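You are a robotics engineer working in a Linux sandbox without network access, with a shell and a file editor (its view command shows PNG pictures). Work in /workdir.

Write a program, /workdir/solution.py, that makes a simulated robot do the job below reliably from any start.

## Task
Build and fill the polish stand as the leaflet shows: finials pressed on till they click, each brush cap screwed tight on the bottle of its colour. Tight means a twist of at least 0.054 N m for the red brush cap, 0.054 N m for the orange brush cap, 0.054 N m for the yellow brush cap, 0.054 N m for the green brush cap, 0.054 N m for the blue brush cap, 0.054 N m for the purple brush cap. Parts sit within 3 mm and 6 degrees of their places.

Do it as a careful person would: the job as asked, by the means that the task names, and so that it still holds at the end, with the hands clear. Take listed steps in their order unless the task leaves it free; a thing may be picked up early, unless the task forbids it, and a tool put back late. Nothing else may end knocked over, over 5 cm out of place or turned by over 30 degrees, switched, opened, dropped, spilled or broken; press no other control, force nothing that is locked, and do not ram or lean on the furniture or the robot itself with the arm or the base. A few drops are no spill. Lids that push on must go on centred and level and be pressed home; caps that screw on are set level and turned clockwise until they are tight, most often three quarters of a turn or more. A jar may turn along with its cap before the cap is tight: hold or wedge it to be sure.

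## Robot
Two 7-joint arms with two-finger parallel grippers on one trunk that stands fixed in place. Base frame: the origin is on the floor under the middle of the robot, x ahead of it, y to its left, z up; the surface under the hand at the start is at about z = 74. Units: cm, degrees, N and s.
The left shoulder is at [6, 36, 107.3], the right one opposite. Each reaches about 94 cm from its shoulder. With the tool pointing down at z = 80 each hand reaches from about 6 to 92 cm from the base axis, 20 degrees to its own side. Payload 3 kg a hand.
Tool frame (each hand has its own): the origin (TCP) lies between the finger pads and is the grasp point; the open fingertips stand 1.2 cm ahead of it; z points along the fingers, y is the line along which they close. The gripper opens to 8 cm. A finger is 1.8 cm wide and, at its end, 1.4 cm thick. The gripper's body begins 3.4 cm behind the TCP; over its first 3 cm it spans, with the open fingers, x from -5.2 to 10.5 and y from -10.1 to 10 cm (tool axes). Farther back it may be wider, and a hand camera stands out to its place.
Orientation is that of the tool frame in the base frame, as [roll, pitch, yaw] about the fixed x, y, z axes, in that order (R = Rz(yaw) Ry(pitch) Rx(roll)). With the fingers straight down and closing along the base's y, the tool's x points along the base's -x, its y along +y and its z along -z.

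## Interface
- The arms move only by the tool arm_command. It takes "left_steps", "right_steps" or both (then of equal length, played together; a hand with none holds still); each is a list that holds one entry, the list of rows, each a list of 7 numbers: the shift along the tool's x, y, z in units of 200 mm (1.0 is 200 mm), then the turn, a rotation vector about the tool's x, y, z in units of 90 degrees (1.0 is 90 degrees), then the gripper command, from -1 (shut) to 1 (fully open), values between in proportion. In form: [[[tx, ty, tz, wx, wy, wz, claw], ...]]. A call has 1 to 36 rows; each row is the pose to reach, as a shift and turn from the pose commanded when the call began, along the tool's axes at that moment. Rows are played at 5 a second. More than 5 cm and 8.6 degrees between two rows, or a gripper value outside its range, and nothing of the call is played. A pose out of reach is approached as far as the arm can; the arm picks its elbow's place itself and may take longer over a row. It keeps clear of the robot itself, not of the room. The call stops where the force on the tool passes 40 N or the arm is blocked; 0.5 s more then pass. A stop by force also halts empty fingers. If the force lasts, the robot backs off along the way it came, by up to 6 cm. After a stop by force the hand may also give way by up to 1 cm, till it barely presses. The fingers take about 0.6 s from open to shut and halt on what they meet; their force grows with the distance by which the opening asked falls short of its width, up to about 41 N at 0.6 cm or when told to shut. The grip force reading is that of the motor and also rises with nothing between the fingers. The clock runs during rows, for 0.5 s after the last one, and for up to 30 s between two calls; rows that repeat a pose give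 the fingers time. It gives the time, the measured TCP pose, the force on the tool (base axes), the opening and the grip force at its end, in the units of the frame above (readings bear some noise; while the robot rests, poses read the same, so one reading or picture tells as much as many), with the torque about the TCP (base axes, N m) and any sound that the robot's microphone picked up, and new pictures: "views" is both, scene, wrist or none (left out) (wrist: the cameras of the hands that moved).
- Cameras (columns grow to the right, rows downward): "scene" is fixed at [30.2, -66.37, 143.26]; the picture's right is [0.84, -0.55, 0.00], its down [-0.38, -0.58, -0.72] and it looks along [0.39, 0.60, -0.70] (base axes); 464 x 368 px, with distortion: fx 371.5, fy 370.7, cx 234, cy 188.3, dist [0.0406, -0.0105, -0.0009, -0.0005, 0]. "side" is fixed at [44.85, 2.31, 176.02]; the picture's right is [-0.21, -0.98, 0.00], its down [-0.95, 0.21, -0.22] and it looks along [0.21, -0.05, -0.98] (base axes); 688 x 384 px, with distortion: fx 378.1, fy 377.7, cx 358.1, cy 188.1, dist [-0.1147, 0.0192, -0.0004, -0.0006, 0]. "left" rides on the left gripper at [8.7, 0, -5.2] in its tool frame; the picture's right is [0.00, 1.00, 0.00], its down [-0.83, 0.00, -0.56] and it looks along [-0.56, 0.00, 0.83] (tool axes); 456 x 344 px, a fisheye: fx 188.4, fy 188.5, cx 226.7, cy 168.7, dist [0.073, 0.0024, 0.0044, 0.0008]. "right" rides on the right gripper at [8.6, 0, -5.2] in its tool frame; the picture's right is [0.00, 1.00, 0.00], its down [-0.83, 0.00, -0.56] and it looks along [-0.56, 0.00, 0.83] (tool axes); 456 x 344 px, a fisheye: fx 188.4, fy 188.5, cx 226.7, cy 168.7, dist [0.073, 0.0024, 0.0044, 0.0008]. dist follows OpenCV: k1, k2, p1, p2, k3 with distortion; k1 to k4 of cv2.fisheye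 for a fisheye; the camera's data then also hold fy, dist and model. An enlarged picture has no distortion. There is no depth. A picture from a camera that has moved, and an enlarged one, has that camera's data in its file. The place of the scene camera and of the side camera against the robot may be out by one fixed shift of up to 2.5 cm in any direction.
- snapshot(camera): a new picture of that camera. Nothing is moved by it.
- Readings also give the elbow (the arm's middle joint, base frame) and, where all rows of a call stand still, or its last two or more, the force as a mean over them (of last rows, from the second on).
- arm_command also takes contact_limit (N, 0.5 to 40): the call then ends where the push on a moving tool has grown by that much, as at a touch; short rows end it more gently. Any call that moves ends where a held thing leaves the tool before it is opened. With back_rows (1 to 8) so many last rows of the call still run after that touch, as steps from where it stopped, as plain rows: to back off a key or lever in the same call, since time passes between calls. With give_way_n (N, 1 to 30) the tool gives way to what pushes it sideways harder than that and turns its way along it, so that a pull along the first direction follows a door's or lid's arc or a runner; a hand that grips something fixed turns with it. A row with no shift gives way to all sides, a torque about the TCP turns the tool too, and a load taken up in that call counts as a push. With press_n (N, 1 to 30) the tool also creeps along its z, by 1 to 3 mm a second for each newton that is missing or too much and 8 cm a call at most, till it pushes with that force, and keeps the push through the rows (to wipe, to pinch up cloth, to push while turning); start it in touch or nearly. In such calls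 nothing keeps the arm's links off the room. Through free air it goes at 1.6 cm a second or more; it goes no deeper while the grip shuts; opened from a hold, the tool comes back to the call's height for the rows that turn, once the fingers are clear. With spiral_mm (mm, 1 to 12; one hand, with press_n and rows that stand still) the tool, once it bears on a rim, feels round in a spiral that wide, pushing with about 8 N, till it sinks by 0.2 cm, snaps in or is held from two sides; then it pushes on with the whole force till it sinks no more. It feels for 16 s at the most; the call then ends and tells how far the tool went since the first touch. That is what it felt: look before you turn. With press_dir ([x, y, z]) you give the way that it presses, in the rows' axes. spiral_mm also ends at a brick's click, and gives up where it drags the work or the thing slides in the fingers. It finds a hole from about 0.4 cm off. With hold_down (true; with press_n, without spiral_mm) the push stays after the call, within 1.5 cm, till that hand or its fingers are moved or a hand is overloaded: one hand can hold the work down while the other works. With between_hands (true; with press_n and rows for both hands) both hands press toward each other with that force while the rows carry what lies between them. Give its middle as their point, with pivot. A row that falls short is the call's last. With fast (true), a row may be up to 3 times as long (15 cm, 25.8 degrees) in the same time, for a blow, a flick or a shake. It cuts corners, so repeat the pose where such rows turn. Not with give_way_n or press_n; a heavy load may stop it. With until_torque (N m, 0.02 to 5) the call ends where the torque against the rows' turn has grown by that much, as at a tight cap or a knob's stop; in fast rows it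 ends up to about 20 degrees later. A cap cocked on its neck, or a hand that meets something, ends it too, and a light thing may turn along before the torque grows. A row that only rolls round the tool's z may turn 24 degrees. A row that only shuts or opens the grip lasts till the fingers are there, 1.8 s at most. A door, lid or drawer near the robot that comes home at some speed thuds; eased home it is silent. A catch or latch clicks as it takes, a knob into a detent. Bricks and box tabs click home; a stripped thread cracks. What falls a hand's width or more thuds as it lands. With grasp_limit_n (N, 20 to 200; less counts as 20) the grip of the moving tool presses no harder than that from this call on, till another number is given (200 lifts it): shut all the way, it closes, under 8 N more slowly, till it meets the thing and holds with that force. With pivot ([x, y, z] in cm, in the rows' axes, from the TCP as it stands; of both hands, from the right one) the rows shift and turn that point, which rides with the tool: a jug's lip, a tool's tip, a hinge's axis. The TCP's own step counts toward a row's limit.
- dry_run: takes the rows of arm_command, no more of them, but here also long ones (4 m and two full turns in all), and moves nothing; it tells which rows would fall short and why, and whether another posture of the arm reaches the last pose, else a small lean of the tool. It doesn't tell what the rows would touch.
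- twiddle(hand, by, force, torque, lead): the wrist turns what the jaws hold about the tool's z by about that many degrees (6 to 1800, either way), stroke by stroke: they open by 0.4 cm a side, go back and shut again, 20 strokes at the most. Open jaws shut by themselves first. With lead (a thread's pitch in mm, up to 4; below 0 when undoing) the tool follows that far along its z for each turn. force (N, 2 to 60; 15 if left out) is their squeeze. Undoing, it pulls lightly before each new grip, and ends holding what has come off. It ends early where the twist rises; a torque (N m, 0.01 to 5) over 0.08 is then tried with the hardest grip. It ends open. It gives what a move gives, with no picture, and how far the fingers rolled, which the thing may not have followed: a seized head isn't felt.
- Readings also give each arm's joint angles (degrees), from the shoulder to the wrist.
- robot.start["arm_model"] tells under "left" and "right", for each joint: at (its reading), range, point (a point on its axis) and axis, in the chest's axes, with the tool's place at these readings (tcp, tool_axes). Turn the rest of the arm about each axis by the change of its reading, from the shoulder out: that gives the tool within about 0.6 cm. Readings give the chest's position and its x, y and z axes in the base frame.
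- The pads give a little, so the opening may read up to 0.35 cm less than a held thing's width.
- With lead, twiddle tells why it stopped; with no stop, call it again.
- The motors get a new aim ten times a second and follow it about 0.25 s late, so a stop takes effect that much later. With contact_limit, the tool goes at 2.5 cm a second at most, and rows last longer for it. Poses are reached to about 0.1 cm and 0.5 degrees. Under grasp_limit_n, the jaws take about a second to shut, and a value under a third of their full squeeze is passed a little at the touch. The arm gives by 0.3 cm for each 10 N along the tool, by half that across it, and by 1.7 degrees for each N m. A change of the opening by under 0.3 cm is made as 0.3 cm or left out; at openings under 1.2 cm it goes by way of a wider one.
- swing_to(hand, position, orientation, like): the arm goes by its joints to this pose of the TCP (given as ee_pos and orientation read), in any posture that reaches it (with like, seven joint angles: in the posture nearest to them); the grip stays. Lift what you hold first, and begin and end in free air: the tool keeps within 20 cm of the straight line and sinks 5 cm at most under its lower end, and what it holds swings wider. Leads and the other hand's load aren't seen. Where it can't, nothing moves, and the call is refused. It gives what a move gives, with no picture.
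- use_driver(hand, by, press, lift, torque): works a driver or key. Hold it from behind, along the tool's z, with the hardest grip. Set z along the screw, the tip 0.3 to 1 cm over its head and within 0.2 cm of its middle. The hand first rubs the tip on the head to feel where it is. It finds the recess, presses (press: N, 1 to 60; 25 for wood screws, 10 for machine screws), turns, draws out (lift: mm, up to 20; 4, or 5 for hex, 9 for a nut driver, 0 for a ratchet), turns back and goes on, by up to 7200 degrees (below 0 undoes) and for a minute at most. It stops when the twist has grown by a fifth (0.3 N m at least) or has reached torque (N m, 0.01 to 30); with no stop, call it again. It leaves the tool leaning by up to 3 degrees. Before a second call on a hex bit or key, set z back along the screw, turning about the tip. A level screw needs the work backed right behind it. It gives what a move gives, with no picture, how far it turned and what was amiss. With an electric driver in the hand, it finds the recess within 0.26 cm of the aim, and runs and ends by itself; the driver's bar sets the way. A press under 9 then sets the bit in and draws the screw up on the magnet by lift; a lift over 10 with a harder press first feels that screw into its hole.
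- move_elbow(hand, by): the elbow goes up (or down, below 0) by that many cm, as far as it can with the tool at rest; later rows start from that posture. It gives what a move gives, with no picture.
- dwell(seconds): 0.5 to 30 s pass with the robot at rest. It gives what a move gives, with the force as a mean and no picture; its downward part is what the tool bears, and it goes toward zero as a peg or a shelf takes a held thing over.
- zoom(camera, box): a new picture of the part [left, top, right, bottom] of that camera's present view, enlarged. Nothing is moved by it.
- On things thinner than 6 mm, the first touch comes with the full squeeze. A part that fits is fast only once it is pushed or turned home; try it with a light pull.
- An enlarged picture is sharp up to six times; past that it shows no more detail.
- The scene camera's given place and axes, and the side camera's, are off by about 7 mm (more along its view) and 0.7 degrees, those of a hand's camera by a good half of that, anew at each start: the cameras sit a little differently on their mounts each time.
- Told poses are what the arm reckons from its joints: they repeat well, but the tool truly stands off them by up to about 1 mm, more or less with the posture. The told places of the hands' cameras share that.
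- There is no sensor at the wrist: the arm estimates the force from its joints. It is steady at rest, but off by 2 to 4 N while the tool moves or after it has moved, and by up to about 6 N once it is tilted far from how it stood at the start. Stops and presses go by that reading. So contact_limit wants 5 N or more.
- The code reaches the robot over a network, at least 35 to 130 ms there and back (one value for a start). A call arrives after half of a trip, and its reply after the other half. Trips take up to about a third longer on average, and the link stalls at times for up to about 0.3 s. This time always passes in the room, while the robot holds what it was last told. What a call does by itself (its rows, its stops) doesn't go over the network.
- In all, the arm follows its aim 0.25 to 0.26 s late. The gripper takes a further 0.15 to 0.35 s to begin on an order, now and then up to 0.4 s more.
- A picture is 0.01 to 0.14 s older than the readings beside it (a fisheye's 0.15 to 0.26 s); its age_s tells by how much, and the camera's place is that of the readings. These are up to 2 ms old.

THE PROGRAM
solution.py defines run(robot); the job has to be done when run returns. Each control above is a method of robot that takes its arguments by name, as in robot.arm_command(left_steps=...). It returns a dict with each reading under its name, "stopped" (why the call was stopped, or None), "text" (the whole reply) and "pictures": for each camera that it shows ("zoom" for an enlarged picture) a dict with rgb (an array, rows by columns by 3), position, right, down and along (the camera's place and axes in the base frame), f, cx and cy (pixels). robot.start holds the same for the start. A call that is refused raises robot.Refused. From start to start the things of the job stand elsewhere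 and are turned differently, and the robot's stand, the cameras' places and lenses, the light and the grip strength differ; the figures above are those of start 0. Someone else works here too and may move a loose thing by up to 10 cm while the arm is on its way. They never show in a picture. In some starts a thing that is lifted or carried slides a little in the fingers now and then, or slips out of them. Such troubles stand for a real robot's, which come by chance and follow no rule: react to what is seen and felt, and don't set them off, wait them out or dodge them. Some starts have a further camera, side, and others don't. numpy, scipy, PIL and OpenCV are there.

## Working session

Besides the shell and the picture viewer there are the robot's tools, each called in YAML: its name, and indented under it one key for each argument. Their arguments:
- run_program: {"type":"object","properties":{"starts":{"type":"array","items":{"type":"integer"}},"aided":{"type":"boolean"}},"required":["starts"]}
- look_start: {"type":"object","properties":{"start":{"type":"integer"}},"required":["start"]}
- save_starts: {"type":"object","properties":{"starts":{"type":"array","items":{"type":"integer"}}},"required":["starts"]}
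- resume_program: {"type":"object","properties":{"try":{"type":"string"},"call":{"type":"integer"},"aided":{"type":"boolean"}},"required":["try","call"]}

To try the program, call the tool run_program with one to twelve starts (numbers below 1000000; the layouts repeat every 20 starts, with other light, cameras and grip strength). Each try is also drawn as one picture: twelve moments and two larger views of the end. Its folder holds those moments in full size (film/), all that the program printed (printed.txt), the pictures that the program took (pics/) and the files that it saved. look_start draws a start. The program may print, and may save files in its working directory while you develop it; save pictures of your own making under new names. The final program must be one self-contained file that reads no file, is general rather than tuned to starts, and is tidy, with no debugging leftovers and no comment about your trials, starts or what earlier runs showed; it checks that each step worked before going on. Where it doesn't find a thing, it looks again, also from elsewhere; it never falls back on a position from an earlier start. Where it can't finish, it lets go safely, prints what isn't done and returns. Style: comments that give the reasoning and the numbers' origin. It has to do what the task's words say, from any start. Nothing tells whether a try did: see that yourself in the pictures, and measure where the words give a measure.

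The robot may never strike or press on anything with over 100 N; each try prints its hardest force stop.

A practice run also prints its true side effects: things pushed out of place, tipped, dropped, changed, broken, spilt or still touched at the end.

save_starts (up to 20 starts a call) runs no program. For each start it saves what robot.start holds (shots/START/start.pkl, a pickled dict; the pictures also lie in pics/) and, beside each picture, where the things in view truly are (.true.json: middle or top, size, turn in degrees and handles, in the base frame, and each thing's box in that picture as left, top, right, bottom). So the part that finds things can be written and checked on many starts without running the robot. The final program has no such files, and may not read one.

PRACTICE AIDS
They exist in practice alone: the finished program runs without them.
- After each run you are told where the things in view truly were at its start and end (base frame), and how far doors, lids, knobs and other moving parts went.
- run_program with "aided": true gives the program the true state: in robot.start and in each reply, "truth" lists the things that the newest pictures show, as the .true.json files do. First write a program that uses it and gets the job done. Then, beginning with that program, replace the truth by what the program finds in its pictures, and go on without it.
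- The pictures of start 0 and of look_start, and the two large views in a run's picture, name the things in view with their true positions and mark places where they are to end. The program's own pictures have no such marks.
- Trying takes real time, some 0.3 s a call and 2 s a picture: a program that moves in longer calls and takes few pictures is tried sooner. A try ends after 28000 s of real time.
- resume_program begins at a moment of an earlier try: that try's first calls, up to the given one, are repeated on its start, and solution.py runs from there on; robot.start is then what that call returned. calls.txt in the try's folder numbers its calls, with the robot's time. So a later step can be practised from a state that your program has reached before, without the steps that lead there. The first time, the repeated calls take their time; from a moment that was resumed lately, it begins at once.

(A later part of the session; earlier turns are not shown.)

```bash
cd /workdir && cat src/f_arm.py src/g_plan.py
```

```text
# ----------------------------------------------------------------------------------------------
# Moving an arm.
# ----------------------------------------------------------------------------------------------

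DOWN = pose(rotation=np.diag([-1.0, 1.0, -1.0]))  # fingers down, camera toward the robot

WIDE = (112, 14, 342, 250)  # the part of a hand's picture that its body leaves free
CAMERA_AT = (8.65, 0, -5.15)  # a hand's camera in the tool frame, from the task sheet

# From the arm's model: the wrist's middle lies 20.7 behind the TCP and 8.8 toward the shoulder,
# and can get 71.9 from the shoulder. The last joint turns 164 either way from its middle.
WRIST_BACK, WRIST_ASIDE, STRETCH, ROLL = 20.7, 8.8, 71.2, 152.0


class Setback(Exception):
    """A step did not go as planned; it is worth looking again and trying anew."""


class Missing(Setback):
    """A thing is not where it was thought to be."""

    def __init__(self, thing, how="is not where it was"):
        super().__init__(f"the {thing.name} {how}")
        self.thing = thing


def tool_down(yaw=0.0, tilt=0.0):
    """A tool orientation; a tilt above 0 points the fingers away from the camera's side."""
    return turn(yaw * Z) @ turn(-tilt * Y) @ DOWN


def yaw_of(T):
    return math.degrees(math.atan2(T[1, 0], T[0, 0]))


def lean_of(axis):
    """The least turn, as a rotation vector, that takes z to this direction."""
    return unit(np.cross(Z, axis)) * math.degrees(math.acos(np.clip(axis[2], -1, 1)))


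class Obstacles:
    """What a hand has to keep clear of: these things and the table."""

    def __init__(self, things):
        self.cloud = np.vstack([np.zeros((0, 3))] + [apply(t.T, t.shape.cloud()) for t in things])
        self.faces = np.vstack([np.zeros((0, 5, 3))] + [[FACES @ t.T[:3, :3].T] * len(t.shape.halves) for t in things])
        self.halves = np.vstack([np.zeros((0, 5))] + [t.shape.halves for t in things])
        centres = np.vstack([np.zeros((0, 3))] + [apply(t.T, t.shape.centres) for t in things])
        self.middles = (self.faces * centres[:, None]).sum(2)

    def room(self, shape, T):
        """The gap, up to 3 cm, between a shape at pose T and the nearest obstacle."""
        corners = shape.corners().reshape(-1, 3)
        cloud = apply(inv(T), self.cloud)
        cloud = cloud[((cloud > corners.min(0) - 3) & (cloud < corners.max(0) + 3)).all(1)]
        corners = apply(T, corners)
        to_solids = (abs(self.faces @ corners.T - self.middles[..., None]) - self.halves[..., None]).max(1)
        return min(shape.distances(cloud).min(initial=3), to_solids.min(initial=3), corners[:, 2].min() - TABLE)


class Arm:
    """One arm with its gripper and camera. Poses that it takes and gives are true ones: sag, the
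    arm's own error as last seen in a picture, is put on and taken off here."""

    def __init__(self, robot, side):
        self.robot, self.side, self.sign = robot, side, 1 if side == "left" else -1
        self.shoulder = robot.start["chest position"] + np.array([6.0, 36.0 * self.sign, 0.0])
        self.reading, self.sag = robot.start, np.eye(4)
        self.aim = self.told  # rows count from the pose last commanded, not from the one reached
        self.claw = 1.0
        self.lens = robot.start["pictures"][side]
        self.mount = pose(CAMERA_AT, (inv(self.told) @ camera_pose(self.lens))[:3, :3])
        self.error = np.eye(4)
        self.table = None  # the table's colour in this camera
        self.held = self.grip = None  # the thing in the fingers, and its pose in the tool frame
        self.clicks = 0

    @property
    def told(self):
        angles = self.reading[self.side + "_orientation"]
        return pose(self.reading[self.side + "_ee_pos"], Rotation.from_euler("xyz", angles, degrees=True).as_matrix())

    @property
    def tool(self):
        return self.sag @ self.told

    @property
    def gap(self):
        return self.reading[self.side + "_finger_gap"]

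    @property
    def force(self):
        return np.array(self.reading[self.side + "_contact_force"])

    def wrist(self, T):
        """Where the wrist's middle is for this pose, and how far the last joint is off its middle."""
        along, span = T[:3, 2], T[:3, 3] - self.shoulder
        outward = unit(span - (span @ along) * along)
        roll = math.degrees(math.atan2(np.cross(outward, T[:3, 0]) @ along, -outward @ T[:3, 0]))
        return T[:3, 3] - WRIST_BACK * along - WRIST_ASIDE * outward, wrap(roll + 45 * self.sign)

    def strain(self, T):
        """0 for an easy pose, more toward the ends of the arm's range, infinite beyond them."""
        wrist, roll = self.wrist(T)
        stretch = norm(wrist - self.shoulder)
        if stretch > STRETCH or abs(roll) > ROLL:
            return math.inf
        return max(0, stretch - 67) ** 2 / 8 + (roll / 130) ** 4

    def within_reach(self, T):
        """The pose, drawn toward the shoulder as far as the arm's length asks."""
        span = self.wrist(T)[0] - self.shoulder
        return pose(-unit(span * [1, 1, 0]) * 1.05 * max(0, norm(span) - STRETCH)) @ T

    def room(self, T, obstacles, gap, load=None):
        """The gap between the obstacles and the hand, the forearm and the load. The forearm is taken
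        as a row of balls; pictures show that it ends in a fork that stands out 13 cm to one side."""
        wrist = self.wrist(T)[0]
        back = unit(self.shoulder - wrist)
        fork = wrist + 7 * self.sign * unit(np.cross(back, T[:3, 2]))
        room = obstacles.room(hand_shape(round(gap, 1)), T)
        for centre, radius in ((wrist, 8), (wrist + 10 * back, 7), (wrist + 20 * back, 7), (fork, 6), (fork + 10 * back, 6)):
            nearest = np.linalg.norm(obstacles.cloud - centre, axis=1).min(initial=centre[2] - TABLE)
            room = min(room, nearest - radius)
        return min(room, obstacles.room(load.shape, T @ self.grip)) if load else room

    def path(self, start, end, step=4.0):
        """Poses from start to end. Turning about the vertical and leaning are blended apart, so
        that a load stays upright and the last joint does not go round by its stop."""
        ends = []
        for T in (start, end):
            lean = lean_of(-T[:3, 2])
            yaw = yaw_of(turn(-lean) @ T @ DOWN)
            span = T[:3, 3] - self.shoulder
            middle = math.degrees(math.atan2(span[1], span[0])) - 45 * self.sign
            ends.append(np.r_[T[:3, 3], middle + wrap(yaw - middle), apply(turn(-yaw * Z), lean)])
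        change = ends[1] - ends[0]
        count = max(1, math.ceil(max(norm(change[:3]) / step, (abs(change[3]) + norm(change[4:])) / 8)))
        return [pose(p[:3]) @ turn(p[3] * Z) @ turn(p[4:]) @ DOWN
                for p in ends[0] + np.outer(np.arange(1, count + 1) / count, change)]

    def call(self, control, **arguments):
        try:
            self.reading = getattr(self.robot, control)(**arguments)
        except self.robot.Refused as refusal:
            self.aim = self.told
            raise Setback(f"a call was refused: {refusal}") from refusal
        self.clicks += "snap" in self.reading["text"]
        if self.held:
            self.held.T = self.tool @ self.grip
            if self.gap < 0.2:  # the thinnest part, the sign, reads 0.36
                thing, self.held, self.aim = self.held, None, self.told
                raise Missing(thing, "has slipped out of the fingers")
        return self.reading["stopped"]

    def rows(self, poses):
        """The poses as the robot wants them: steps from the present aim in its own units."""
        rows, last = [], np.zeros(3)
        for step in inv(self.sag @ self.aim) @ np.array(poses):
            vector = turn_of(step)  # past half a circle it has to go on counting, not jump back
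            last = min(vector, vector - 360 * unit(vector), key=lambda v: norm(v - last))
            rows.append([*map(float, step[:3, 3] / 20), *map(float, last / 90), self.claw])
        return {self.side + "_steps": [rows]}

    def can_reach(self, poses):
        """Asks the robot whether it could go through these poses. Where the tool comes into line
        with the forearm, the joints' stops depend on the way there, which strain knows nothing of."""
        way = []
        for start, end in zip([self.sag @ self.aim] + poses, poses):
            way += [self.within_reach(P) for P in self.path(start, end, 8)[3:-1:4]] + [end]
        try:
            return "fall short" not in self.robot.dry_run(**self.rows(way))["text"]
        except self.robot.Refused:
            return False

    def follow(self, poses, **options):
        """Plays the poses as rows. Gives the reason if the robot stopped on the way."""
        for first in range(0, len(poses), 20):  # 20 rows turn by less than half a circle
            part = poses[first:first + 20]
            rows, self.aim = self.rows(part), inv(self.sag) @ part[-1]
            stopped = self.call("arm_command", **rows, **options)
            if not stopped and "out of reach" in self.reading["text"]:
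                stopped = "out of reach"
            if stopped:
                self.aim = self.told
                return stopped
        return None

    def line(self, T, step=3.0, rest=1, **options):
        """Goes straight to a pose; the rows of rest let the arm, which lags, catch up."""
        return self.follow(self.path(self.sag @ self.aim, T, step) + [T] * rest, **options)

    def go(self, T, step=3.0, **options):
        """As line, where nothing should be met."""
        stopped = self.line(T, step, **options)
        if stopped:
            raise Setback(f"the {self.side} hand was stopped: {stopped}")

    def travel(self, T, things):
        """Goes to a pose over whatever stands between, no higher than it takes to clear that."""
        obstacles = Obstacles([thing for thing in things if thing is not self.held])
        start = self.sag @ self.aim
        wanted = min(1.5, *(self.room(end, obstacles, self.gap, self.held) - 0.05 for end in (start, T)))
        routes = [[start, T]] + [
            [start, *(self.within_reach(shift(z=max(start[2, 3], T[2, 3]) + rise - end[2, 3]) @ end)
                      for end in (start, T)), T] for rise in (0, 2, 4, 7, 10, 14, 18, 23, 28)]
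        for route in routes:
            # Only the way up and the way down may pass as near to things as the two ends lie.
            short = len(route) == 2 and norm(start[:3, 3] - T[:3, 3]) < 3
            margins = [wanted, 1.5, wanted] if len(route) > 2 else [wanted if short else 1.5]
            legs = list(zip(route, route[1:]))
            if all(self.room(self.within_reach(P), obstacles, self.gap, self.held) >= margin
                   for leg, margin in zip(legs, margins) for P in self.path(*leg, 1.5)):
                break
        else:
            raise Setback(f"no free way for the {self.side} hand")
        legs = [leg for leg in legs if not np.allclose(*leg, atol=0.01)]
        for leg in legs:
            poses = [self.within_reach(P) for P in self.path(*leg)]
            stopped = self.follow(poses + poses[-1:] * (3 if leg is legs[-1] else 0))
            if stopped:
                raise Setback(f"the {self.side} hand was stopped: {stopped}")

    def set_gap(self, gap, **options):
        """Opens or shuts the fingers; such a row lasts till they are there."""
        self.claw = float(np.clip(gap / 4 - 1, -1, 1))
        return self.follow([self.sag @ self.aim] * 2, **options)

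    def twiddle(self, **how):
        """Turns what lies between the fingers. Gives the reason if it stopped early."""
        stopped = self.call("twiddle", hand=self.side, **how)
        self.aim, self.claw = self.told, self.gap / 4 - 1
        return stopped

    def picture(self, box):
        picture = self.robot.zoom(camera=self.side, box=[float(b) for b in box])["pictures"]["zoom"]
        return View(picture, self, self.gap)

    def look(self, points, margin=12):
        """An enlarged picture that holds these points, as far as the fisheye sees them."""
        x, y, z = apply(inv(self.tool @ self.mount @ self.error), np.reshape(points, (-1, 3))).T
        angle = np.minimum(np.arctan2(np.hypot(x, y), z), 1.3)
        radius = angle * (1 + self.lens["dist"][0] * angle ** 2) * self.lens["f"]
        pixels = unit(np.c_[x, y]) * radius[:, None] + (self.lens["cx"], self.lens["cy"])
        size = np.array([self.lens["rgb"].shape[1], WIDE[3] + 25])
        low, high = np.clip(pixels.min(0) - margin, 0, size), np.clip(pixels.max(0) + margin, 0, size)
        half = np.clip((high - low).max() / 2, 40, size / 2)  # under 40, enlarging adds no detail
        middle = np.clip((low + high) / 2, half, size - half)
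        return self.picture([*(middle - half), *(middle + half)])

    def facing(self, point, distance, yaw, tilt):
        """The tool pose from which the camera looks at a point from this far off."""
        T = tool_down(yaw, tilt)
        return pose(point - apply(T @ self.mount, distance * Z)) @ T


# ----------------------------------------------------------------------------------------------
# Choosing grasps.
# ----------------------------------------------------------------------------------------------

Grasp = collections.namedtuple("Grasp", "pose width cost")  # the tool's pose in the thing's frame
Move = collections.namedtuple("Move", "arm grasp cost index tools")  # tools: the poses at both ends
OPEN_BY = 1.2  # the fingers come down this much wider than the thing
LET_GO_BY = 0.7
SIGN_HELD = SIGN_HEIGHT - 1.1  # the pads then just cover the corner


def grasps(kind):
    """The ways to hold a kind of thing, apart from those that its symmetry repeats.

    Each puts a point of the pads, 0.4 ahead of the TCP, at a point of the thing, with the hand
    tilted about the line along which the fingers close. Tilts lengthen the reach, and the steep
    ones take up what lies on its side.
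    """
    def ways(point, yaw, width, tilts, best_tilt=0, cost=0.0):
        return [Grasp(pose(point) @ tool_down(yaw, tilt) @ shift(z=-0.4), width,
                      cost + (abs(tilt - best_tilt) / 40) ** 2) for tilt in tilts]

    steep = (-55, -45, -30, -15, 0, 15, 25, 35, 45, 55)
    if kind == "riser":
        # Leaning back lets the camera see the riser's end, which tells if it slides along.
        return [g for x in (-1, -2.5, 1) for g in ways((x, 0, 2.2), 0, 4.6, (-20, -10, 0, 15), -20, abs(x + 1) / 4)]
    if kind == "bar":
        # With the fingers in two wells, nothing sticks out at the sides, where there is no room.
        web = WELL_PITCH - 2 * WELL_HALF
        return ([g for x in (-3, 3) for g in ways((x, 0, 1.1), 90, web, (0, 10), 0)]
                + ways((-1, 0, 1.3), 0, 4.6, (-20, 0), -20, 2))
    if kind == "sign":
        # By an upper corner, leaning outward along the sign, with the camera on either side.
        tilts = spread(-60, 15, 7.5)
        return [g for x, yaw in ((5.9, 0), (-5.9, 180)) for flip in (1, -1)
                for g in ways((x, 0, SIGN_HELD), yaw + 90 - 90 * flip, 0.4, flip * tilts, -25 * flip)]
    if kind == "finial":
        return [g for z in (1.1, 1.3, 1.45) for g in ways((0, 0, z), 0, 1.6, steep, 0, 2 * (z - 1.1))]
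    if kind == "bottle":
        # A high grip takes the hand over the caps in the rack; the round neck allows any turn.
        return ([g for z in (2.8, 3.2, 3.6) for g in ways((0, 0, z), 0, 2.6, steep, 0, 4 * (z - 2.8) ** 2)]
                + [g for yaw in range(0, 90, 15) for g in ways((0, 0, 4.6), yaw, 1.2, (0, 15, 25), 0, 8)])
    return ways((0, 0, 2.3), 0, 1.75, steep)


def on_corner(grasp, lean, inward=0.0):
    """The sign, in its own frame, set on the corner that lies under the hand and shifted inward."""
    end = math.copysign(1, grasp[0, 3])
    return shift(end * (SIGN_HALF - inward)) @ turn(end * lean * Y) @ shift(-end * SIGN_HALF)


def hand_cost(arm, T, gap, obstacles):
    """How awkward it is to have the hand here and to come and go by the way straight up."""
    cost = arm.strain(T) + arm.strain(shift(z=6) @ T)
    if cost < math.inf:
        room = min(arm.room(shift(z=z) @ T, obstacles, gap) for z in (0, 3))
        cost += math.inf if room < 0.15 else 0.25 / min(room, 1.5)
    return cost


def best_spin(arm, thing, T, grasp, gap, obstacles):
    """Of the turns that leave a thing at pose T looking the same, the one that suits the hand
    best, and its cost."""
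    spins = [turn(angle * Z) for angle in thing.shape.turns]
    costs = [hand_cost(arm, T @ spin @ grasp, gap, obstacles) for spin in spins]
    return spins[int(np.argmin(costs))], min(costs)


def moves(arms, thing, start, end, things):
    """The ways for the arms to take a thing from one pose to another, the easiest first. A grasp
    that has been tried on it before gives way to a fresh one."""
    obstacles = Obstacles([other for other in things if other is not thing])
    ends = ((start, OPEN_BY), (end, LET_GO_BY))
    queue = [(grasp.cost + 0.5 * thing.tried[arm, index], index, arm.side, arm, grasp, [])
             for arm in arms for index, grasp in enumerate(grasps(thing.kind))]
    heapq.heapify(queue)
    while queue:  # costs only grow, so the two ends need be weighed only for the front runner
        cost, index, side, arm, grasp, spins = heapq.heappop(queue)
        if len(spins) == len(ends):
            tools = [T @ spin @ grasp.pose for (T, _), spin in zip(ends, spins)]
            yield Move(arm, grasp._replace(pose=spins[0] @ grasp.pose), cost, index, tools)
        else:
            T, opening = ends[len(spins)]
            spin, extra = best_spin(arm, thing, T, grasp.pose, grasp.width + opening, obstacles)
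            if extra < math.inf:
                heapq.heappush(queue, (cost + extra, index, side, arm, grasp, spins + [spin]))
```

```bash
cd /workdir && cat src/a_geometry.py src/c_parts.py src/e_search.py
```

```text
import collections
import contextlib
import functools
import heapq
import itertools
import math
import types

import cv2
import numpy as np
from numpy.linalg import inv
from scipy.spatial.transform import Rotation

# ----------------------------------------------------------------------------------------------
# Poses are 4 x 4 matrices; lengths are in cm and angles in degrees throughout.
# ----------------------------------------------------------------------------------------------

TABLE = 74.0  # height of the table top, from the task sheet
X, Y, Z = np.eye(3)


def pose(position=(0, 0, 0), rotation=np.eye(3)):
    T = np.eye(4)
    T[:3, :3], T[:3, 3] = rotation, position
    return T


def shift(x=0.0, y=0.0, z=0.0):
    return pose((x, y, z))


def turn(vector):
    """A turn given as a rotation vector."""
    return pose(rotation=Rotation.from_rotvec(vector, degrees=True).as_matrix())


def turn_of(T):
    """The rotation vector of a pose."""
    return Rotation.from_matrix(T[:3, :3]).as_rotvec(degrees=True)


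def apply(T, points):
    return points @ T[:3, :3].T + T[:3, 3]


def screw(step):
    """A small shift (three numbers) and turn (three more) as a pose."""
    return pose(step[:3]) @ turn(step[3:])


def unit(v):
    return v / (np.linalg.norm(v, axis=-1, keepdims=True) + 1e-12)


def norm(v):
    return float(np.linalg.norm(v))


def wrap(angle):
    return (angle + 180) % 360 - 180


def spread(low, high, step):
    """Evenly spaced values from low to high, about one step apart."""
    return np.linspace(low, high, max(2, round((high - low) / step) + 1))


def grid(*axes):
    return np.stack(np.meshgrid(*axes, indexing="ij"), -1).reshape(-1, len(axes))


# The parts' sizes were measured in enlarged pictures from the hand cameras, the depths of holes by
# touch. In the slab's frame x points to the right and y to the back, as the leaflet draws it.
SLAB_HEIGHT, RISER_HEIGHT, BAR_HEIGHT = 2.2, 3.4, 1.4
POST_X, POST_Y, POST_TOP = 9.8, 1.2, 8.0  # the tall posts
PIN_Y, PIN_TOP = -5.0, 3.9  # the short pins in front of them
SLOT_Y, SLOT_DEPTH = 6.2, 1.6
WELL_PITCH, WELL_HALF = 6.0, 1.37
FINIAL_HEIGHT, NECK_TOP, CAP_HEIGHT, STEM = 1.82, 4.7, 3.57, 2.8
RACK_HEIGHT, RACK_PITCH = 3.4, 4.2
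SIGN_HALF, SIGN_HEIGHT, HOLDER_HEIGHT, HOLDER_FLOOR = 7.0, 16.5, 2.95, 0.4
ROUND = tuple(range(0, 360, 15))


def slab_shape():
    shape = Shape((0,), 1.5).box(11.8, 8.0, 0, SLAB_HEIGHT)
    shape.frame(0, SLOT_Y, SLAB_HEIGHT, SIGN_HALF + 0.06, 0.25, Z, -1, 0.0, (1, 0))
    for x, (y, top) in itertools.product((-POST_X, POST_X), ((POST_Y, POST_TOP), (PIN_Y, PIN_TOP))):
        shape.lathe(x, y, [(0.4, SLAB_HEIGHT), (0.4, top - 0.32), (0.29, top - 0.02)], painted=False)
    return shape


def beam_shape(height, wells):
    """The riser or a well bar: a block with a hole for a post near each end."""
    shape = Shape((0, 180), 1.0).box(11.19, 2.29, 0, height, 0.09)
    for x in (-POST_X, POST_X):
        shape.ring(x, 0, height, 0.46, Z, -1, 0.05, (0.5, 0.3))
    for well in wells:
        shape.frame(well, 0, height, WELL_HALF, WELL_HALF, Z, -1, 0.05)
        shape.bare(lambda x, y, z: (abs(x - well) < WELL_HALF + 0.2) & (abs(y) < WELL_HALF + 0.2))
    return shape


def bottle_shape():
    """A square body on a narrower foot, with a label on each side and an open neck."""
    half, shoulder = 1.31, 3.62
    shape = Shape((0, 90, 180, 270), 0.5).box(half, half, 0, shoulder, 0.27, foot=0)
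    shape.frame(0, 0, 0.14, 1.29, 1.29, -Z, 1, 0.03, (0.5, 0.3))
    for out in (X, Y, -X, -Y):
        left, right = (half * out + side * np.cross(Z, out) for side in (-0.9, 0.9))
        label = [left + 1.92 * Z, right + 1.92 * Z, right + 3.03 * Z, left + 3.03 * Z]
        for k in range(4):
            shape.line(label[k - 1], label[k], out, out, 0.0, (0, 1))
    shape.bare(lambda x, y, z: (abs(z - 2.5) < 0.75) | (np.hypot(x, y) < 0.8))
    shape.lathe(0, 0, [(0.615, shoulder), (0.615, NECK_TOP)], painted=False)
    shape.ring(0, 0, NECK_TOP, 0.378, Z, -1, 0.0, (1, 0.7))
    return shape


def cap_shape(with_stem):
    """A brush cap; its frame lies at the rim, so the stem reaches below 0."""
    shape = Shape(ROUND, 0.5).lathe(0, 0, [(0.9, 0), (0.85, CAP_HEIGHT)], 0.11)
    shape.ring(0, 0, 0.42, 0.9, None, weights=(0, 0.4))
    if with_stem:
        stem = [(0.08, -STEM), (0.2, -2.3), (0.19, -1.6), (0.16, -1.5), (0.16, 0)]
        shape.lathe(0, 0, stem, painted=False, foot=0.5)
        shape.ring(0, 0, -1.55, 0.16, None, weights=(0, 0.5))  # where the black brush begins
    return shape


SHAPES = dict(
    slab=slab_shape(),
    riser=beam_shape(RISER_HEIGHT, ()),
    bar=beam_shape(BAR_HEIGHT, (-WELL_PITCH, 0, WELL_PITCH)),
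    finial=Shape(ROUND, 0.4).lathe(0, 0, [(0.8, 0), (0.8, 1.34), (0.5, FINIAL_HEIGHT)]),
    bottle=bottle_shape(),
    cap=cap_shape(True),
    knob=cap_shape(False),  # what shows of a cap in the rack
    rack=Shape((0, 180)).box(12.7, 2.2, 0, RACK_HEIGHT, 0.03),
    sign=Shape().box(SIGN_HALF, 0.2, 0, SIGN_HEIGHT, 0.03, foot=1),
    board=Shape((0, 180)).box(SIGN_HALF, 0.2, 0, SIGN_HEIGHT + HOLDER_FLOOR - HOLDER_HEIGHT, 0.03, foot=1),
    holder=Shape((0, 180)).box(8.0, 2.5, 0, HOLDER_HEIGHT, 0.03),  # board is what shows of the sign in it
    leaflet=Shape((0,), 2.0).box(21.0, 0.05, 0, 29.7, 0.0, foot=1))


@functools.cache
def hand_shape(gap):
    """The hand in the tool frame: sizes from the task sheet, the fingers' taper from pictures."""
    shape = Shape()
    blocks = [(-2.4, 2.4, -10.1, 10.1, -6.0, -3.4), (-2.9, 2.9, -10.1, 10.1, -11.0, -6.0),  # body
              (-5.2, -2.0, -1.4, 1.4, -8.3, -4.6),  # cable block
              (7.3, 10.8, -1.3, 1.3, -8.4, -5.0), (2.0, 8.0, -1.3, 1.3, -10.3, -7.0)]  # camera, stalk
    for side in (-1, 1):
        for half, inner, outer, back, front in ((0.9, 0, 1.45, -0.75, 1.2), (1.1, 0.2, 2.0, -1.6, -0.75),
                                                (1.15, 0.3, 2.6, -3.4, -1.6)):
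            blocks.append((-half, half, *sorted(side * (gap / 2 + y) for y in (inner, outer)), back, front))
    for block in np.reshape(blocks, (-1, 3, 2)):
        shape.solid(block.mean(1), (block[:, 1] - block[:, 0]) / 2)
    return shape.solid((0, 0, -19.0), (5.0, 5.0, 8.0), True)  # wrist


class Thing:
    """Something on the table. Its pose T is None while its place is not known."""

    def __init__(self, kind, colour, name=None, T=None):
        self.kind, self.colour, self.name, self.T = kind, colour, name or kind, T
        self.shape = SHAPES[kind]
        self.base = None  # the thing that it sits on or in
        self.tried = collections.Counter()  # how often each grasp has been used on it

    def corners(self, T=None):
        return apply(self.T if T is None else T, self.shape.corners().reshape(-1, 3))


# ----------------------------------------------------------------------------------------------
# Finding things by their colour.
# ----------------------------------------------------------------------------------------------

# Colours are judged against the table's, which takes out each camera's cast and exposure. Gloss
# and blur only pull a colour toward the table's, so its hue holds: (hue, tolerance, least strength).
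HUES = dict(red=(20, 18, 0.11), orange=(52, 13, 0.12), yellow=(87, 15, 0.11), brass=(79, 19, 0.085),
            green=(178, 32, 0.07), blue=(260, 11, 0.17), purple=(287, 15, 0.11), white=(246, 22, 0.055))


PRESENT = 0.65  # evidence for a thing in its place is 0.7 to 0.95; for a look-alike it stays under this


def ramp(value, middle, width):
    return np.clip((value - middle) / width + 0.5, 0, 1)


def colour_map(view, colour):
    """How much each pixel looks like this colour, from 0 to 1."""
    if colour not in view.maps:
        red, green, blue = cv2.split((cv2.GaussianBlur(view.image, (0, 0), 1) / view.eye.table) ** (1 / GAMMA))
        total = red + green + blue + 0.05
        redness, warmth, light = (red - green) / total, ((red + green) / 2 - blue) / total, np.log(total / 3)
        strength, hue = np.hypot(redness, warmth), np.degrees(np.arctan2(warmth, redness))
        dull = ramp(-strength, -0.17, 0.04)
        if colour == "black":
            like = dull * ramp(-light, 0.45, 0.2) * ramp(-redness, -0.012, 0.016) * ramp(-warmth - light / 25, 0.04, 0.03)
        elif colour == "brown":
            like = ramp(-strength, -0.11, 0.04) * ramp(-light, 0.35, 0.2) * ramp(redness - 0.3 * warmth, 0.015, 0.016)
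        else:
            middle, tolerance, least = HUES[colour]
            like = ramp(-abs(wrap(hue - middle)), -tolerance, 6) * ramp(strength, least, 0.04)
            if colour == "white":
                like *= dull * ramp(light, -0.6, 0.2)
        view.maps[colour] = like.astype(np.float32)
    return view.maps[colour]


def open_ground(view, thing, things):
    """The pixels in which to look for a thing: not the fingers, nor what has colours like its own."""
    mask = np.ones(view.size[::-1], np.float32)
    hulls = list(apply(view.tool, view.hand.corners()))
    for other in things:
        golden = {thing.colour, other.colour} == {"brass", "yellow"}
        if other is not thing and (other.colour == thing.colour or golden or other.kind in ("leaflet", "sign")):
            hulls += list(apply(other.T, other.shape.corners()))
        elif other.kind == "slab" and thing.colour in ("brass", "yellow"):
            hulls += list(apply(other.T, other.shape.corners()[1:]))
    for hull in hulls:
        if apply(inv(view.camera), hull)[:, 2].min() > 0.5:
            cv2.fillConvexPoly(mask, cv2.convexHull(view.project(hull).round().astype(np.int32)), 0)
    return mask


def thin(points, count):
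    return points[np.unique(np.linspace(0, len(points) - 1, count).astype(int))] if len(points) else points


def likeness(view, thing, mask, T, shifts):
    """For each shift of pose T: how much of the thing's colour lies within its outline, less how
    much lies just outside. A pose that is mostly out of sight counts for less."""
    shape, eye = thing.shape, apply(inv(T), view.camera[:3, 3])
    skin = shape.skin[np.isin(shape.skin[:, 6], shape.painted)]
    skin = skin[(unit(eye - skin[:, :3]) * skin[:, 3:6]).sum(1) > 0.25, :3]
    points, _, outward, _, solids = shape.outline(eye)
    halo = (points + 0.6 * shape.step * outward)[np.isin(solids, shape.painted) & outward.any(1)]
    means = []
    for sample in (skin, halo):
        if not len(sample):
            return np.zeros(len(shifts))
        pixels = view.project(apply(T, thin(sample, 60)) + shifts[:, None]).astype(np.float32)
        seen = cv2.remap(mask, pixels, None, cv2.INTER_NEAREST)
        like = cv2.remap(colour_map(view, thing.colour), pixels, None, cv2.INTER_LINEAR)
        means.append(((like * seen).sum(1) / (seen.sum(1) + 1e-6), seen.mean(1)))
    (inner, inner_seen), (outer, outer_seen) = means
    enough = 0.25 if thing.kind == "leaflet" else 0.65  # no one picture holds the whole leaflet
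    return (inner - outer) * np.minimum(np.minimum(inner_seen, outer_seen) / enough, 1)


def sweep(view, thing, mask, T, frame, reach, step, angles):
    """The best of the poses that T takes when shifted in the frame's x-y plane and turned about
    the frame's z: its likeness and the pose."""
    shifts = grid(spread(-reach, reach, step), spread(-reach, reach, step), [0]) @ frame[:3, :3].T
    best = (-1.0, T)
    for angle in angles:
        turned = frame @ turn(angle * Z) @ inv(frame) @ T
        scores = likeness(view, thing, mask, turned, shifts)
        if scores.max() > best[0]:
            best = (scores.max(), pose(shifts[scores.argmax()]) @ turned)
    return best


def coloured(view, thing, things):
    """The share of the thing's surface that shows its colour, and the share that is in sight."""
    skin = thing.shape.skin[np.isin(thing.shape.skin[:, 6], thing.shape.painted)]
    eye = apply(inv(thing.T), view.camera[:3, 3])
    skin = skin[(unit(eye - skin[:, :3]) * skin[:, 3:6]).sum(1) > 0.25]
    points = apply(thing.T, skin[:, :3])
    seen = view.unhidden(points, things, thing, skin[:, 6].astype(int))
    if not seen.any():
        return 0.0, 0.0
    columns, rows = view.project(points[seen]).round().astype(int).T
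    return colour_map(view, thing.colour)[rows, columns].mean(), seen.mean()


def on_table(thing, reach=0.5, angle=3.0, also=()):
    """The freedom of a thing that rests on something: it may slide and turn."""
    is_round = thing.shape.turns == ROUND and thing.T[2, 2] > 0.9
    return Freedom(pose(thing.T[:3, 3]), (reach, reach, 0, 0, 0, 0 if is_round else angle), [thing, *also])


def glimpses(view, thing, things, rests, area):
    """The poses that suit a thing's colour best in one picture, each with its likeness. rests are
    the poses, at x = y = 0, in which it may lie, each with the turns to try; area is (x from, x to,
    y from, y to)."""
    mask, step = open_ground(view, thing, things), thing.shape.step
    like = colour_map(view, thing.colour) * mask
    middle = thing.shape.centres[0] / (4 if thing.kind == "leaflet" else 1)
    block = 10 * step
    probe = grid(*[spread(-block / 2, block / 2, step)] * 2, [0])
    results = []
    for rest, angles in rests:
        found = []
        for x, y in grid(spread(*area[:2], block), spread(*area[2:], block)):
            # Most blocks hold none of the colour and need no closer look.
            pixels = view.project(apply(shift(x, y) @ rest, middle) + probe[None]).astype(np.float32)
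            if cv2.remap(like, pixels, None, cv2.INTER_NEAREST).sum() > 2:
                found.append(sweep(view, thing, mask, shift(x, y) @ rest, shift(x, y), 0.6 * block, step, angles))
        fine = (angles[1] - angles[0]) / 3 * np.arange(-2, 3) if len(angles) > 1 else [0]
        kept = []
        for score, T in sorted(found, key=lambda f: -f[0]):
            if score > 0.3 and len(kept) < 3 and all(norm(T[:3, 3] - U[:3, 3]) > 3 * step for U in kept):
                kept.append(T)
                results.append(sweep(view, thing, mask, T, pose(T[:3, 3]), step, step / 4, fine))
    return results


def weigh(views, thing, things, starts, freedom=on_table, reaches=(0.4, 0.3, 0.2, 0.12)):
    """Fits a thing to the pictures from each of these poses. Gives the best evidence, which is the
    mean of the shares of its edges and of its colour that show, and the pose that has it. Where
    too little of it is in sight to tell, the evidence is 0."""
    best = (0.0, starts[0])
    for T in starts:
        trial = Thing(thing.kind, thing.colour, T=T)
        company = [other for other in things if other is not thing] + [trial]
        support, _ = fit(views, [trial], company, [freedom(trial)], reaches)[trial]
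        share, sight = np.array([coloured(view, trial, company) for view in views]).T
        if sight.max() > (0.1 if thing.kind == "leaflet" else 0.3):
            evidence = (support + (share * sight).sum() / sight.sum()) / 2
            if evidence > best[0] + 0.01:  # among equals the earlier start is the likelier
                best = (evidence, trial.T)
    return best


def near(thing, T):
    """Starts for a fit round a pose. The long edges of a long thing fit anywhere along it, and
    the leaflet's print blurs its colour so much that it may be half its length off."""
    reach = 21 if thing.kind == "leaflet" else 1.4 if thing.shape.halves[0, 0] > 5 else 0
    return [T @ shift(x) for x in sorted(np.arange(-reach, reach + 0.1, 0.7), key=abs)]


def search(views, thing, things, rests, area, freedom=on_table):
    """Looks for a thing in some pictures. Gives its pose, or None."""
    others = [other for other in things if other is not thing]
    candidates = [glimpse for view in views for glimpse in glimpses(view, thing, others, rests, area)]
    best, best_pose = 0, None
    for score, T in sorted(candidates, key=lambda c: -c[0])[:8]:
        evidence, T = weigh(views, thing, others, [T], freedom)
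        if evidence > PRESENT and evidence + score / 3 > best:
            best, best_pose = evidence + score / 3, T
    return None if best_pose is None else weigh(views, thing, others, near(thing, best_pose), freedom)[1]
```

```bash
cd /workdir && cat src/b_shapes.py src/d_vision.py; cat dev/rp.py dev/pv.py dev/sub.py
```

```text
# ----------------------------------------------------------------------------------------------
# Shapes. One model per kind of thing serves for finding it, measuring it and keeping clear of it.
# ----------------------------------------------------------------------------------------------

# A solid is the room between five pairs of planes, which makes a box or an eight-sided prism.
FACES = np.array([X, Y, Z, unit(X + Y), unit(X - Y)])


class Shape:
    """Geometry in the thing's own frame: z up from its underside, x along its length.

    turns lists the turns about z that leave it looking the same; step is the spacing of the
    points that stand for its surface.
    """

    def __init__(self, turns=(0,), step=1.0):
        self.turns, self.step = turns, step
        self.centres, self.halves = np.zeros((0, 3)), np.zeros((0, 5))
        self.edges = np.zeros((0, 16))  # point, tangent, two normals, rounding, two weights, solid
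        self.limbs = np.zeros((0, 8))  # axis x, y, radius, z, normal r, normal z, side, solid
        self.skin = np.zeros((0, 7))  # point, normal, solid
        self.painted = []  # the solids that have the thing's own colour

    def solid(self, centre, half, is_round=False):
        corner = half[0] if is_round else (half[0] + half[1]) / math.sqrt(2)
        self.centres = np.vstack([self.centres, centre])
        self.halves = np.vstack([self.halves, [*half, corner, corner]])
        return self

    def _rows(self, *columns):
        count = max(len(c) for c in columns if np.ndim(c) == 2)
        columns += (len(self.centres) - 1,)
        return np.hstack([np.broadcast_to(c, (count, np.size(c) if np.ndim(c) < 2 else c.shape[1]))
                          for c in columns])

    def edge(self, points, tangent, first, second, rounding=0.0, weights=(1, 0.3)):
        """An edge between faces with these normals. Seen as an outline it is sharp; seen as a
        crease between two lit faces it is soft, hence a weight for either case."""
        core = points - rounding * (first + second)
        self.edges = np.vstack([self.edges, self._rows(core, tangent, first, second, rounding, weights)])

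    def line(self, start, end, first, second, rounding=0.0, weights=(1, 0.3)):
        start, end = np.array(start, float), np.array(end, float)
        length = norm(end - start)
        inset = min(0.3, length / 4) / length  # corners are rounded, so stay off them
        along = spread(inset, 1 - inset, 0.6 * self.step / length)[:, None]
        self.edge(start + along * (end - start), unit(end - start), first, second, rounding, weights)

    def frame(self, x, y, z, hx, hy, face=Z, outward=1, rounding=0.0, weights=(1, 0.3)):
        """The rim of a rectangle: of a block, or with outward = -1 of a hole."""
        for side, along, reach, half in ((X, Y, hx, hy), (Y, X, hy, hx)):
            for sign in (-1, 1):
                middle = np.array([x, y, z]) + sign * reach * side
                self.line(middle - half * along, middle + half * along, face, outward * sign * side,
                          rounding, weights)

    def ring(self, x, y, z, radius, face=Z, outward=1, rounding=0.0, weights=(1, 0.3)):
        """The rim of a circle; without a face it is a painted band."""
        angle = np.radians(np.arange(0, 360, 15))
        out = np.c_[np.cos(angle), np.sin(angle), 0 * angle]
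        self.edge([x, y, z] + radius * out, np.cross(Z, out), out if face is None else face,
                  outward * out, rounding, weights)

    def box(self, hx, hy, bottom, top, rounding=0.1, painted=True, foot=0.3):
        half, centre = np.array([hx, hy, (top - bottom) / 2]), np.array([0, 0, (top + bottom) / 2])
        self.solid(centre, half)
        self.painted += [len(self.centres) - 1] * painted
        self.frame(0, 0, top, hx, hy, Z, 1, rounding)
        self.frame(0, 0, bottom, hx, hy, -Z, 1, rounding, (foot, 0.3))  # shadow blurs the foot
        for sx, sy in itertools.product((-1, 1), repeat=2):
            self.line((sx * hx, sy * hy, bottom), (sx * hx, sy * hy, top), sx * X, sy * Y, rounding)
        for axis, sign in itertools.product(range(3), (-1, 1)):
            inner = np.maximum(half - 0.25, half / 2)
            spans = [[sign * half[k]] if k == axis else spread(-inner[k], inner[k], self.step)
                     for k in range(3)]
            self.skin = np.vstack([self.skin, self._rows(centre + grid(*spans), sign * FACES[axis])])
        return self

    def lathe(self, x, y, profile, rounding=0.0, painted=True, foot=0.3):
        """A round body with this profile of (radius, height), from the bottom up."""
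        (low_r, bottom), (top_r, top) = profile[0], profile[-1]
        widest = max(r for r, _ in profile)
        self.solid((x, y, (top + bottom) / 2), (widest, widest, (top - bottom) / 2), True)
        self.painted += [len(self.centres) - 1] * painted
        angle = np.radians(np.arange(0, 360, 30))
        out = np.c_[np.cos(angle), np.sin(angle), 0 * angle]
        for (r0, z0), (r1, z1) in zip(profile, profile[1:]):
            nr, nz = unit(np.array([z1 - z0, r0 - r1]))
            for f in spread(0.12, 0.88, 0.3 / (z1 - z0)):
                r, z = r0 + f * (r1 - r0), z0 + f * (z1 - z0)
                self.limbs = np.vstack([self.limbs, self._rows(x, y, r, z, nr, nz, np.array([[-1], [1]]))])
                self.skin = np.vstack([self.skin, self._rows([x, y, z] + r * out, nr * out + nz * Z)])
        self.skin = np.vstack([self.skin, self._rows([x, y, top] + 0.6 * top_r * out, Z)])
        self.ring(x, y, top, top_r, Z, 1, rounding)
        self.ring(x, y, bottom, low_r, -Z, 1, 0.0, (foot, 0.3))
        return self

    def bare(self, where):
        """Leaves out the surface points of holes and labels, where the colour is not to be seen."""
        self.skin = self.skin[~where(*self.skin[:, :3].T)]

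    def outline(self, eye):
        """The edges that face an eye: points, tangents, outward normals (zero for creases),
        weights and the solid of each."""
        core, tangent, first, second = np.split(self.edges[:, :12], 4, axis=1)
        rounding, as_outline, as_crease, solid = self.edges[:, 12:].T
        sight = unit(eye - core)
        lit_first, lit_second = (first * sight).sum(1) > 0.02, (second * sight).sum(1) > 0.02
        crease = (lit_first & lit_second)[:, None]
        middle, across = unit(first + second), unit(np.cross(tangent, sight))
        across *= np.sign((across * middle).sum(1))[:, None]
        points = core + rounding[:, None] * np.where(crease, middle, across)
        weight = np.where(crease[:, 0], as_crease, as_outline) * (lit_first | lit_second)

        # The outline of a round body runs where its normal is square to the line of sight.
        x, y, radius, z, nr, nz, side, limb_solid = self.limbs.T
        cosine = (radius - nz * (eye[2] - z) / nr) / (np.hypot(eye[0] - x, eye[1] - y) + 1e-9)
        angle = np.arctan2(eye[1] - y, eye[0] - x) + side * np.arccos(np.clip(cosine, -1, 1))
        out = np.c_[np.cos(angle), np.sin(angle), 0 * angle]
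        nr, nz = nr[:, None], nz[:, None]
        result = (np.vstack([points, np.c_[x, y, z] + radius[:, None] * out]),
                  np.vstack([tangent, nr * Z - nz * out]),
                  np.vstack([across * ~crease, nr * out + nz * Z]),
                  np.r_[weight, abs(cosine) < 0.95], np.r_[solid, limb_solid].astype(int))
        return [column[result[3] > 0] for column in result]

    def distances(self, points):
        """How far each point lies outside the shape (a little short beside corners)."""
        offsets = abs((points @ FACES.T)[:, None] - self.centres @ FACES.T)
        return (offsets - self.halves).max(2).min(1)

    def cloud(self):
        """Points all over the surface, the edges among them."""
        edges = self.edges[:, :3] + self.edges[:, 12:13] * (self.edges[:, 6:9] + self.edges[:, 9:12])
        return np.vstack([edges, self.skin[:, :3]])

    def corners(self):
        signs = grid((-1, 1), (-1, 1), (-1, 1))
        return self.centres[:, None] + signs * self.halves[:, None, :3]

    def hides(self, eye, points, own_solid=None, grow=0.06):
        """Which points it covers from the eye. The last 0.4 cm of each line of sight are left out,
        so that a thing does not hide what merely stands on it."""
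        sight = points - eye
        sight = (sight - 0.4 * unit(sight)) @ FACES.T + 1e-9
        start = (self.centres - eye) @ FACES.T
        one, other = ((start + s * (self.halves + grow)) / sight[:, None] for s in (-1, 1))
        enter, leave = np.minimum(one, other).max(2), np.maximum(one, other).min(2)
        hit = (enter < leave) & (enter < 1) & (enter > 0)
        if own_solid is not None:
            hit[np.arange(len(points)), own_solid] = False
        return hit.any(1)


# ----------------------------------------------------------------------------------------------
# Pictures and measuring.
# ----------------------------------------------------------------------------------------------

GAMMA = 2.2  # pictures are blurred in linear light, so edges are unbiased only there


def camera_pose(picture):
    axes = np.c_[picture["right"], picture["down"], picture["along"]]
    return pose(picture["position"], Rotation.from_matrix(axes).as_matrix())


class View:
    """An enlarged picture from a hand's camera, which is a plain pinhole picture.

    The true camera pose is sag @ told @ eye.error: the arm's own error in this posture, the pose
    that the robot tells, and the error of the camera's mount.
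    """

    def __init__(self, picture, eye, gap):
        self.eye, self.told, self.sag = eye, camera_pose(picture), np.eye(4)
        self.focal, self.centre = picture["f"], np.array([picture["cx"], picture["cy"]]) - 0.5
        self.image = cv2.GaussianBlur((picture["rgb"].astype(np.float32) / 255) ** GAMMA, (0, 0), 0.8)
        self.size = np.array(self.image.shape[1::-1])
        self.hand = hand_shape(gap)
        self.maps = {}

    @property
    def camera(self):
        return self.sag @ self.told @ self.eye.error

    @property
    def tool(self):
        return self.sag @ self.told @ inv(self.eye.mount)

    def project(self, points):
        local = apply(inv(self.camera), points)
        return local[..., :2] / np.maximum(local[..., 2:], 1e-3) * self.focal + self.centre

    def inside(self, pixels, border=5):
        return ((pixels > border) & (pixels < self.size - 1 - border)).all(-1)

    def unhidden(self, points, things, owner=None, solids=None):
        """Which points lie in the picture with neither a thing nor the fingers in front."""
        eye = self.camera[:3, 3]
        seen = self.inside(self.project(points))
        local = inv(self.tool)
        seen[seen] = ~self.hand.hides(apply(local, eye), apply(local, points[seen]), grow=0.15)
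        for thing in things:
            if seen.any():
                local = inv(thing.T)
                seen[seen] = ~thing.shape.hides(apply(local, eye), apply(local, points[seen]),
                                                solids[seen] if thing is owner else None)
        return seen

    def edges(self, thing, things):
        """The thing's edges that should show: points, tangents and weights."""
        points, tangents, _, weights, solids = thing.shape.outline(apply(inv(thing.T), self.camera[:3, 3]))
        points, tangents = apply(thing.T, points), tangents @ thing.T[:3, :3].T
        seen = self.unhidden(points, things, thing, solids)
        return points[seen], tangents[seen], weights[seen]

    def match(self, points, tangents, reach):
        """Looks across each edge, up to reach pixels, for the step in colour that it makes.
        Gives the direction of the search, how far off the step lies and how distinct it is."""
        pixels = self.project(points)
        along = unit(self.project(points + 0.01 * tangents) - pixels)
        across = np.c_[-along[:, 1], along[:, 0]]
        offsets = np.arange(-reach - 1.5, reach + 1.6, 0.5)
        profile = 0
        for k in (-3, -1.5, 0, 1.5, 3):  # the mean along the edge evens out the grain
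            at = (pixels[:, None] + across[:, None] * offsets[:, None] + k * along[:, None]).astype(np.float32)
            profile += cv2.remap(self.image, at, None, cv2.INTER_LINEAR, borderMode=cv2.BORDER_REPLICATE) / 5
        profile *= 255 / GAMMA * (profile.mean(1, keepdims=True) + 0.003) ** (1 / GAMMA - 1)
        steps, offsets = np.linalg.norm(profile[:, 4:] - profile[:, :-4], axis=2), offsets[3:-3]
        before, here, after = steps[:, :-2], steps[:, 1:-1], steps[:, 2:]
        peaks = (here >= before) & (here > after) & (here > 4)  # smaller steps are grain
        merit = peaks * np.sqrt(here) * np.exp(-(offsets / reach) ** 2)
        best = np.arange(len(points)), merit.argmax(1)
        a, b, c = before[best], here[best], after[best]
        offset = offsets[best[1]] + 0.25 * (a - c) / np.minimum(a - 2 * b + c, -1e-6)
        found = merit[best] > 0
        return across, np.where(found, offset, 0), found * np.minimum(b / 15, 1)


class Freedom:
    """A way in which a fit may move things or cameras: along and about the axes of a frame, each
    with the spread that is expected beforehand (0 holds it still)."""

    def __init__(self, frame, spreads, things=(), views=(), eye=None):
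        self.frame, self.spreads = frame, np.array(spreads, float)
        self.things, self.views, self.eye = things, views, eye
        self.total = np.zeros(6)

    def slopes(self, view, thing, points, gradient):
        """How the edges' offsets in this picture change with the six moves, or None."""
        frame, sign = self.frame, (thing in self.things) - (view in self.views)
        if view.eye is self.eye:
            frame, sign = view.camera, -1
        if not sign:
            return None
        gradient = gradient @ frame[:3, :3]
        return sign * np.c_[gradient, np.radians(np.cross(apply(inv(frame), points), gradient))]

    def move(self, step):
        self.total += step
        motion = self.frame @ screw(step) @ inv(self.frame)
        for thing in self.things:
            thing.T = motion @ thing.T
        for view in self.views:
            view.sag = motion @ view.sag
        if self.eye:
            self.eye.error = self.eye.error @ screw(step)


def fit(views, subjects, things, freedoms, reaches=(0.4, 0.25, 0.15, 0.08, 0.05)):
    """Moves the freedoms till the subjects' edges lie on the steps in the pictures (Gauss-Newton
    with outliers damped). Each round searches within one of the reaches, in cm at the edge.
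    Gives for each subject the share of its edges that were found and how many should show."""
    spreads = np.concatenate([f.spreads for f in freedoms]) + 1e-6
    for reach in reaches:
        rows, offsets, weights, widths = [], [], [], []
        support = {thing: np.zeros(2) for thing in subjects}
        for view, thing in itertools.product(views, subjects):
            points, tangents, weight = view.edges(thing, things)
            if not len(points):
                continue
            camera = view.camera
            local = apply(inv(camera), points)
            scale = view.focal / local[:, 2:]
            width = float(np.clip(reach * np.median(scale), 2, 40))
            across, offset, distinct = view.match(points, tangents, width)
            gradient = np.c_[across, -(across * local[:, :2] / local[:, 2:]).sum(1)] * scale @ camera[:3, :3].T
            slopes = (f.slopes(view, thing, points, gradient) for f in freedoms)
            rows.append(np.hstack([np.zeros((len(points), 6)) if s is None else s for s in slopes]))
            offsets.append(offset)
            # An edge is good to half a pixel, and the models to about 0.02 cm.
            weights.append(weight * distinct / (0.5 ** 2 + (0.02 * scale[:, 0]) ** 2))
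            widths.append(np.full(len(points), 0.3 * width))
            support[thing] += (weight * (distinct > 0) * (abs(offset) < 0.6 * width)).sum(), weight.sum()
        if not rows:
            break
        J, offsets, weights, widths = np.vstack(rows), *map(np.concatenate, (offsets, weights, widths))
        so_far, step = np.concatenate([f.total for f in freedoms]), np.zeros(len(spreads))
        for _ in range(6):
            damped = weights / (1 + ((J @ step - offsets) / widths) ** 2)
            step = np.linalg.solve(J.T @ (J * damped[:, None]) + np.diag(spreads ** -2),
                                   J.T @ (damped * offsets) - so_far / spreads ** 2)
        for freedom, part in zip(freedoms, step.reshape(-1, 6)):
            freedom.move(part)
    return {thing: (found / max(count, 1e-6), count) for thing, (found, count) in support.items()}


def share_found(support):
    """The share of all the edges of a fit's subjects that were found."""
    shares, counts = np.array(list(support.values())).T
    return shares @ counts / (counts.sum() + 1e-6)

"replay helpers: loads all src and the hook, rebuilds a measure's inputs"
import sys,glob,pickle,os,time
sys.path.insert(0,'/workdir'); os.chdir('/tmp')
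for f in sorted(glob.glob('/workdir/src/[a-z]*_*.py'))+['/workdir/dev/hook.py']: exec(compile(open(f).read(),f,'exec'))
SAVE=False; Scene.measure=_measure; print=_print
os.chdir('/workdir')
from mont import mont
def view_of(d,n,arm,sag=np.eye(4),gap=8.0):
    v=View(pickle.load(open(f'{d}/p{n:03d}.pkl','rb')),arm,gap); v.sag=sag; v.n=n; return v
def replay(d,n):
    st,side,vs,subj=pickle.load(open(f'{d}/m{n:03d}.pkl','rb'))
    j=restore(None,st); arm=getattr(j,side)
    return j,arm,[view_of(d,k,arm,sag,gap) for k,sag,gap in vs],[j.all[i] for i in subj]
def big(v,subjects,things,z=2,box=None):
    g=v.image**(1/GAMMA); im=np.ascontiguousarray(np.clip(g[:,:,::-1]*(150/np.percentile(g,75)),0,255).astype(np.uint8))
    im=cv2.resize(im,None,fx=z,fy=z,interpolation=cv2.INTER_CUBIC)
    for t in subjects:
        P,tg,w=v.edges(t,things)
        if not len(P): continue
        ac,off,d=v.match(P,tg,3)
        for a,c,o,dd in zip(v.project(P),ac,off,d):
            q=lambda p:tuple(np.round(((p+.5)*z-.5)*16).astype(int))
            cv2.circle(im,q(a),16,(0,255,0) if dd>0 else (0,0,255),-1,cv2.LINE_AA,4)
            if dd>0: cv2.line(im,q(a),q(a+c*o),(255,0,255),1,cv2.LINE_AA,4)
    if box: im=im[box[1]*z:box[3]*z,box[0]*z:box[2]*z]
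    return im
"pv.py DIR COLS SIZE n n n : raw pictures"
import sys,pickle; sys.path.insert(0,'/workdir')
from mont import mont
import cv2,numpy as np
ims=[]
for n in sys.argv[4:]:
    if n[0]=='o': ims.append(cv2.imread(f'{sys.argv[1]}/o{int(n[1:]):03d}.jpg')); continue
    im=pickle.load(open(f'{sys.argv[1]}/p{int(n):03d}.pkl','rb'))['rgb'][:,:,::-1]
    im=np.ascontiguousarray(np.clip(im*(140/np.percentile(im,75)),0,255).astype(np.uint8)); cv2.putText(im,n,(4,16),0,.55,(255,255,255)); ims.append(im)
mont(ims,int(sys.argv[2]),int(sys.argv[3]))
def sub(f,a,b,n=1):
    f='/workdir/'+f; s=open(f).read(); assert a in s,(f,a); open(f,'w').write(s.replace(a,b,n))
def between(f,a,b,new):
    f='/workdir/'+f; s=open(f).read(); i=s.index(a); k=s.index(b,i) if b else len(s); open(f,'w').write(s[:i]+new+s[k:])
```

```bash
cd /workdir && ls runs | tail -14; for s in 105 106; do echo "=== $s"; grep -n -E "^##|====" runs/033_start$s/log.txt | cut -c1-140; done
```

```text
032_start56
032_start57
033_start100
033_start101
033_start102
033_start103
033_start104
033_start105
033_start106
033_start107
033_start108
033_start109
033_start110
033_start111
=== 105
18:==== STEP riser cpu 27
58:## Setback at the riser: the slab is not where it was.
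70:## Setback at the riser: the slab is not where it was.
82:## Setback at the riser: the slab is not where it was.
94:## Setback at the riser: the slab is not where it was.
106:## Setback at the riser: the slab is not where it was.
118:## Setback at the riser: the slab is not where it was.
119:## Giving up: the slab is not where it was. Not done: riser, well bar, well bar, finial, finial, red bottle, orange bottle, yellow bottl
=== 106
35:==== STEP riser cpu 28
88:==== STEP well bar cpu 29
123:==== STEP well bar cpu 40
169:## Setback at the well bar: the well bar does not sit in its place.
203:## Setback at the well bar: the well bar is nowhere to be seen.
236:## Setback at the well bar: the well bar is nowhere to be seen.
269:## Setback at the well bar: the well bar is nowhere to be seen.
302:## Setback at the well bar: the well bar is nowhere to be seen.
335:## Setback at the well bar: the well bar is nowhere to be seen.
336:## Giving up: the well bar is nowhere to be seen. Not done: well bar, finial, finial, red bottle, orange bottle, yellow bottle, green bo
```

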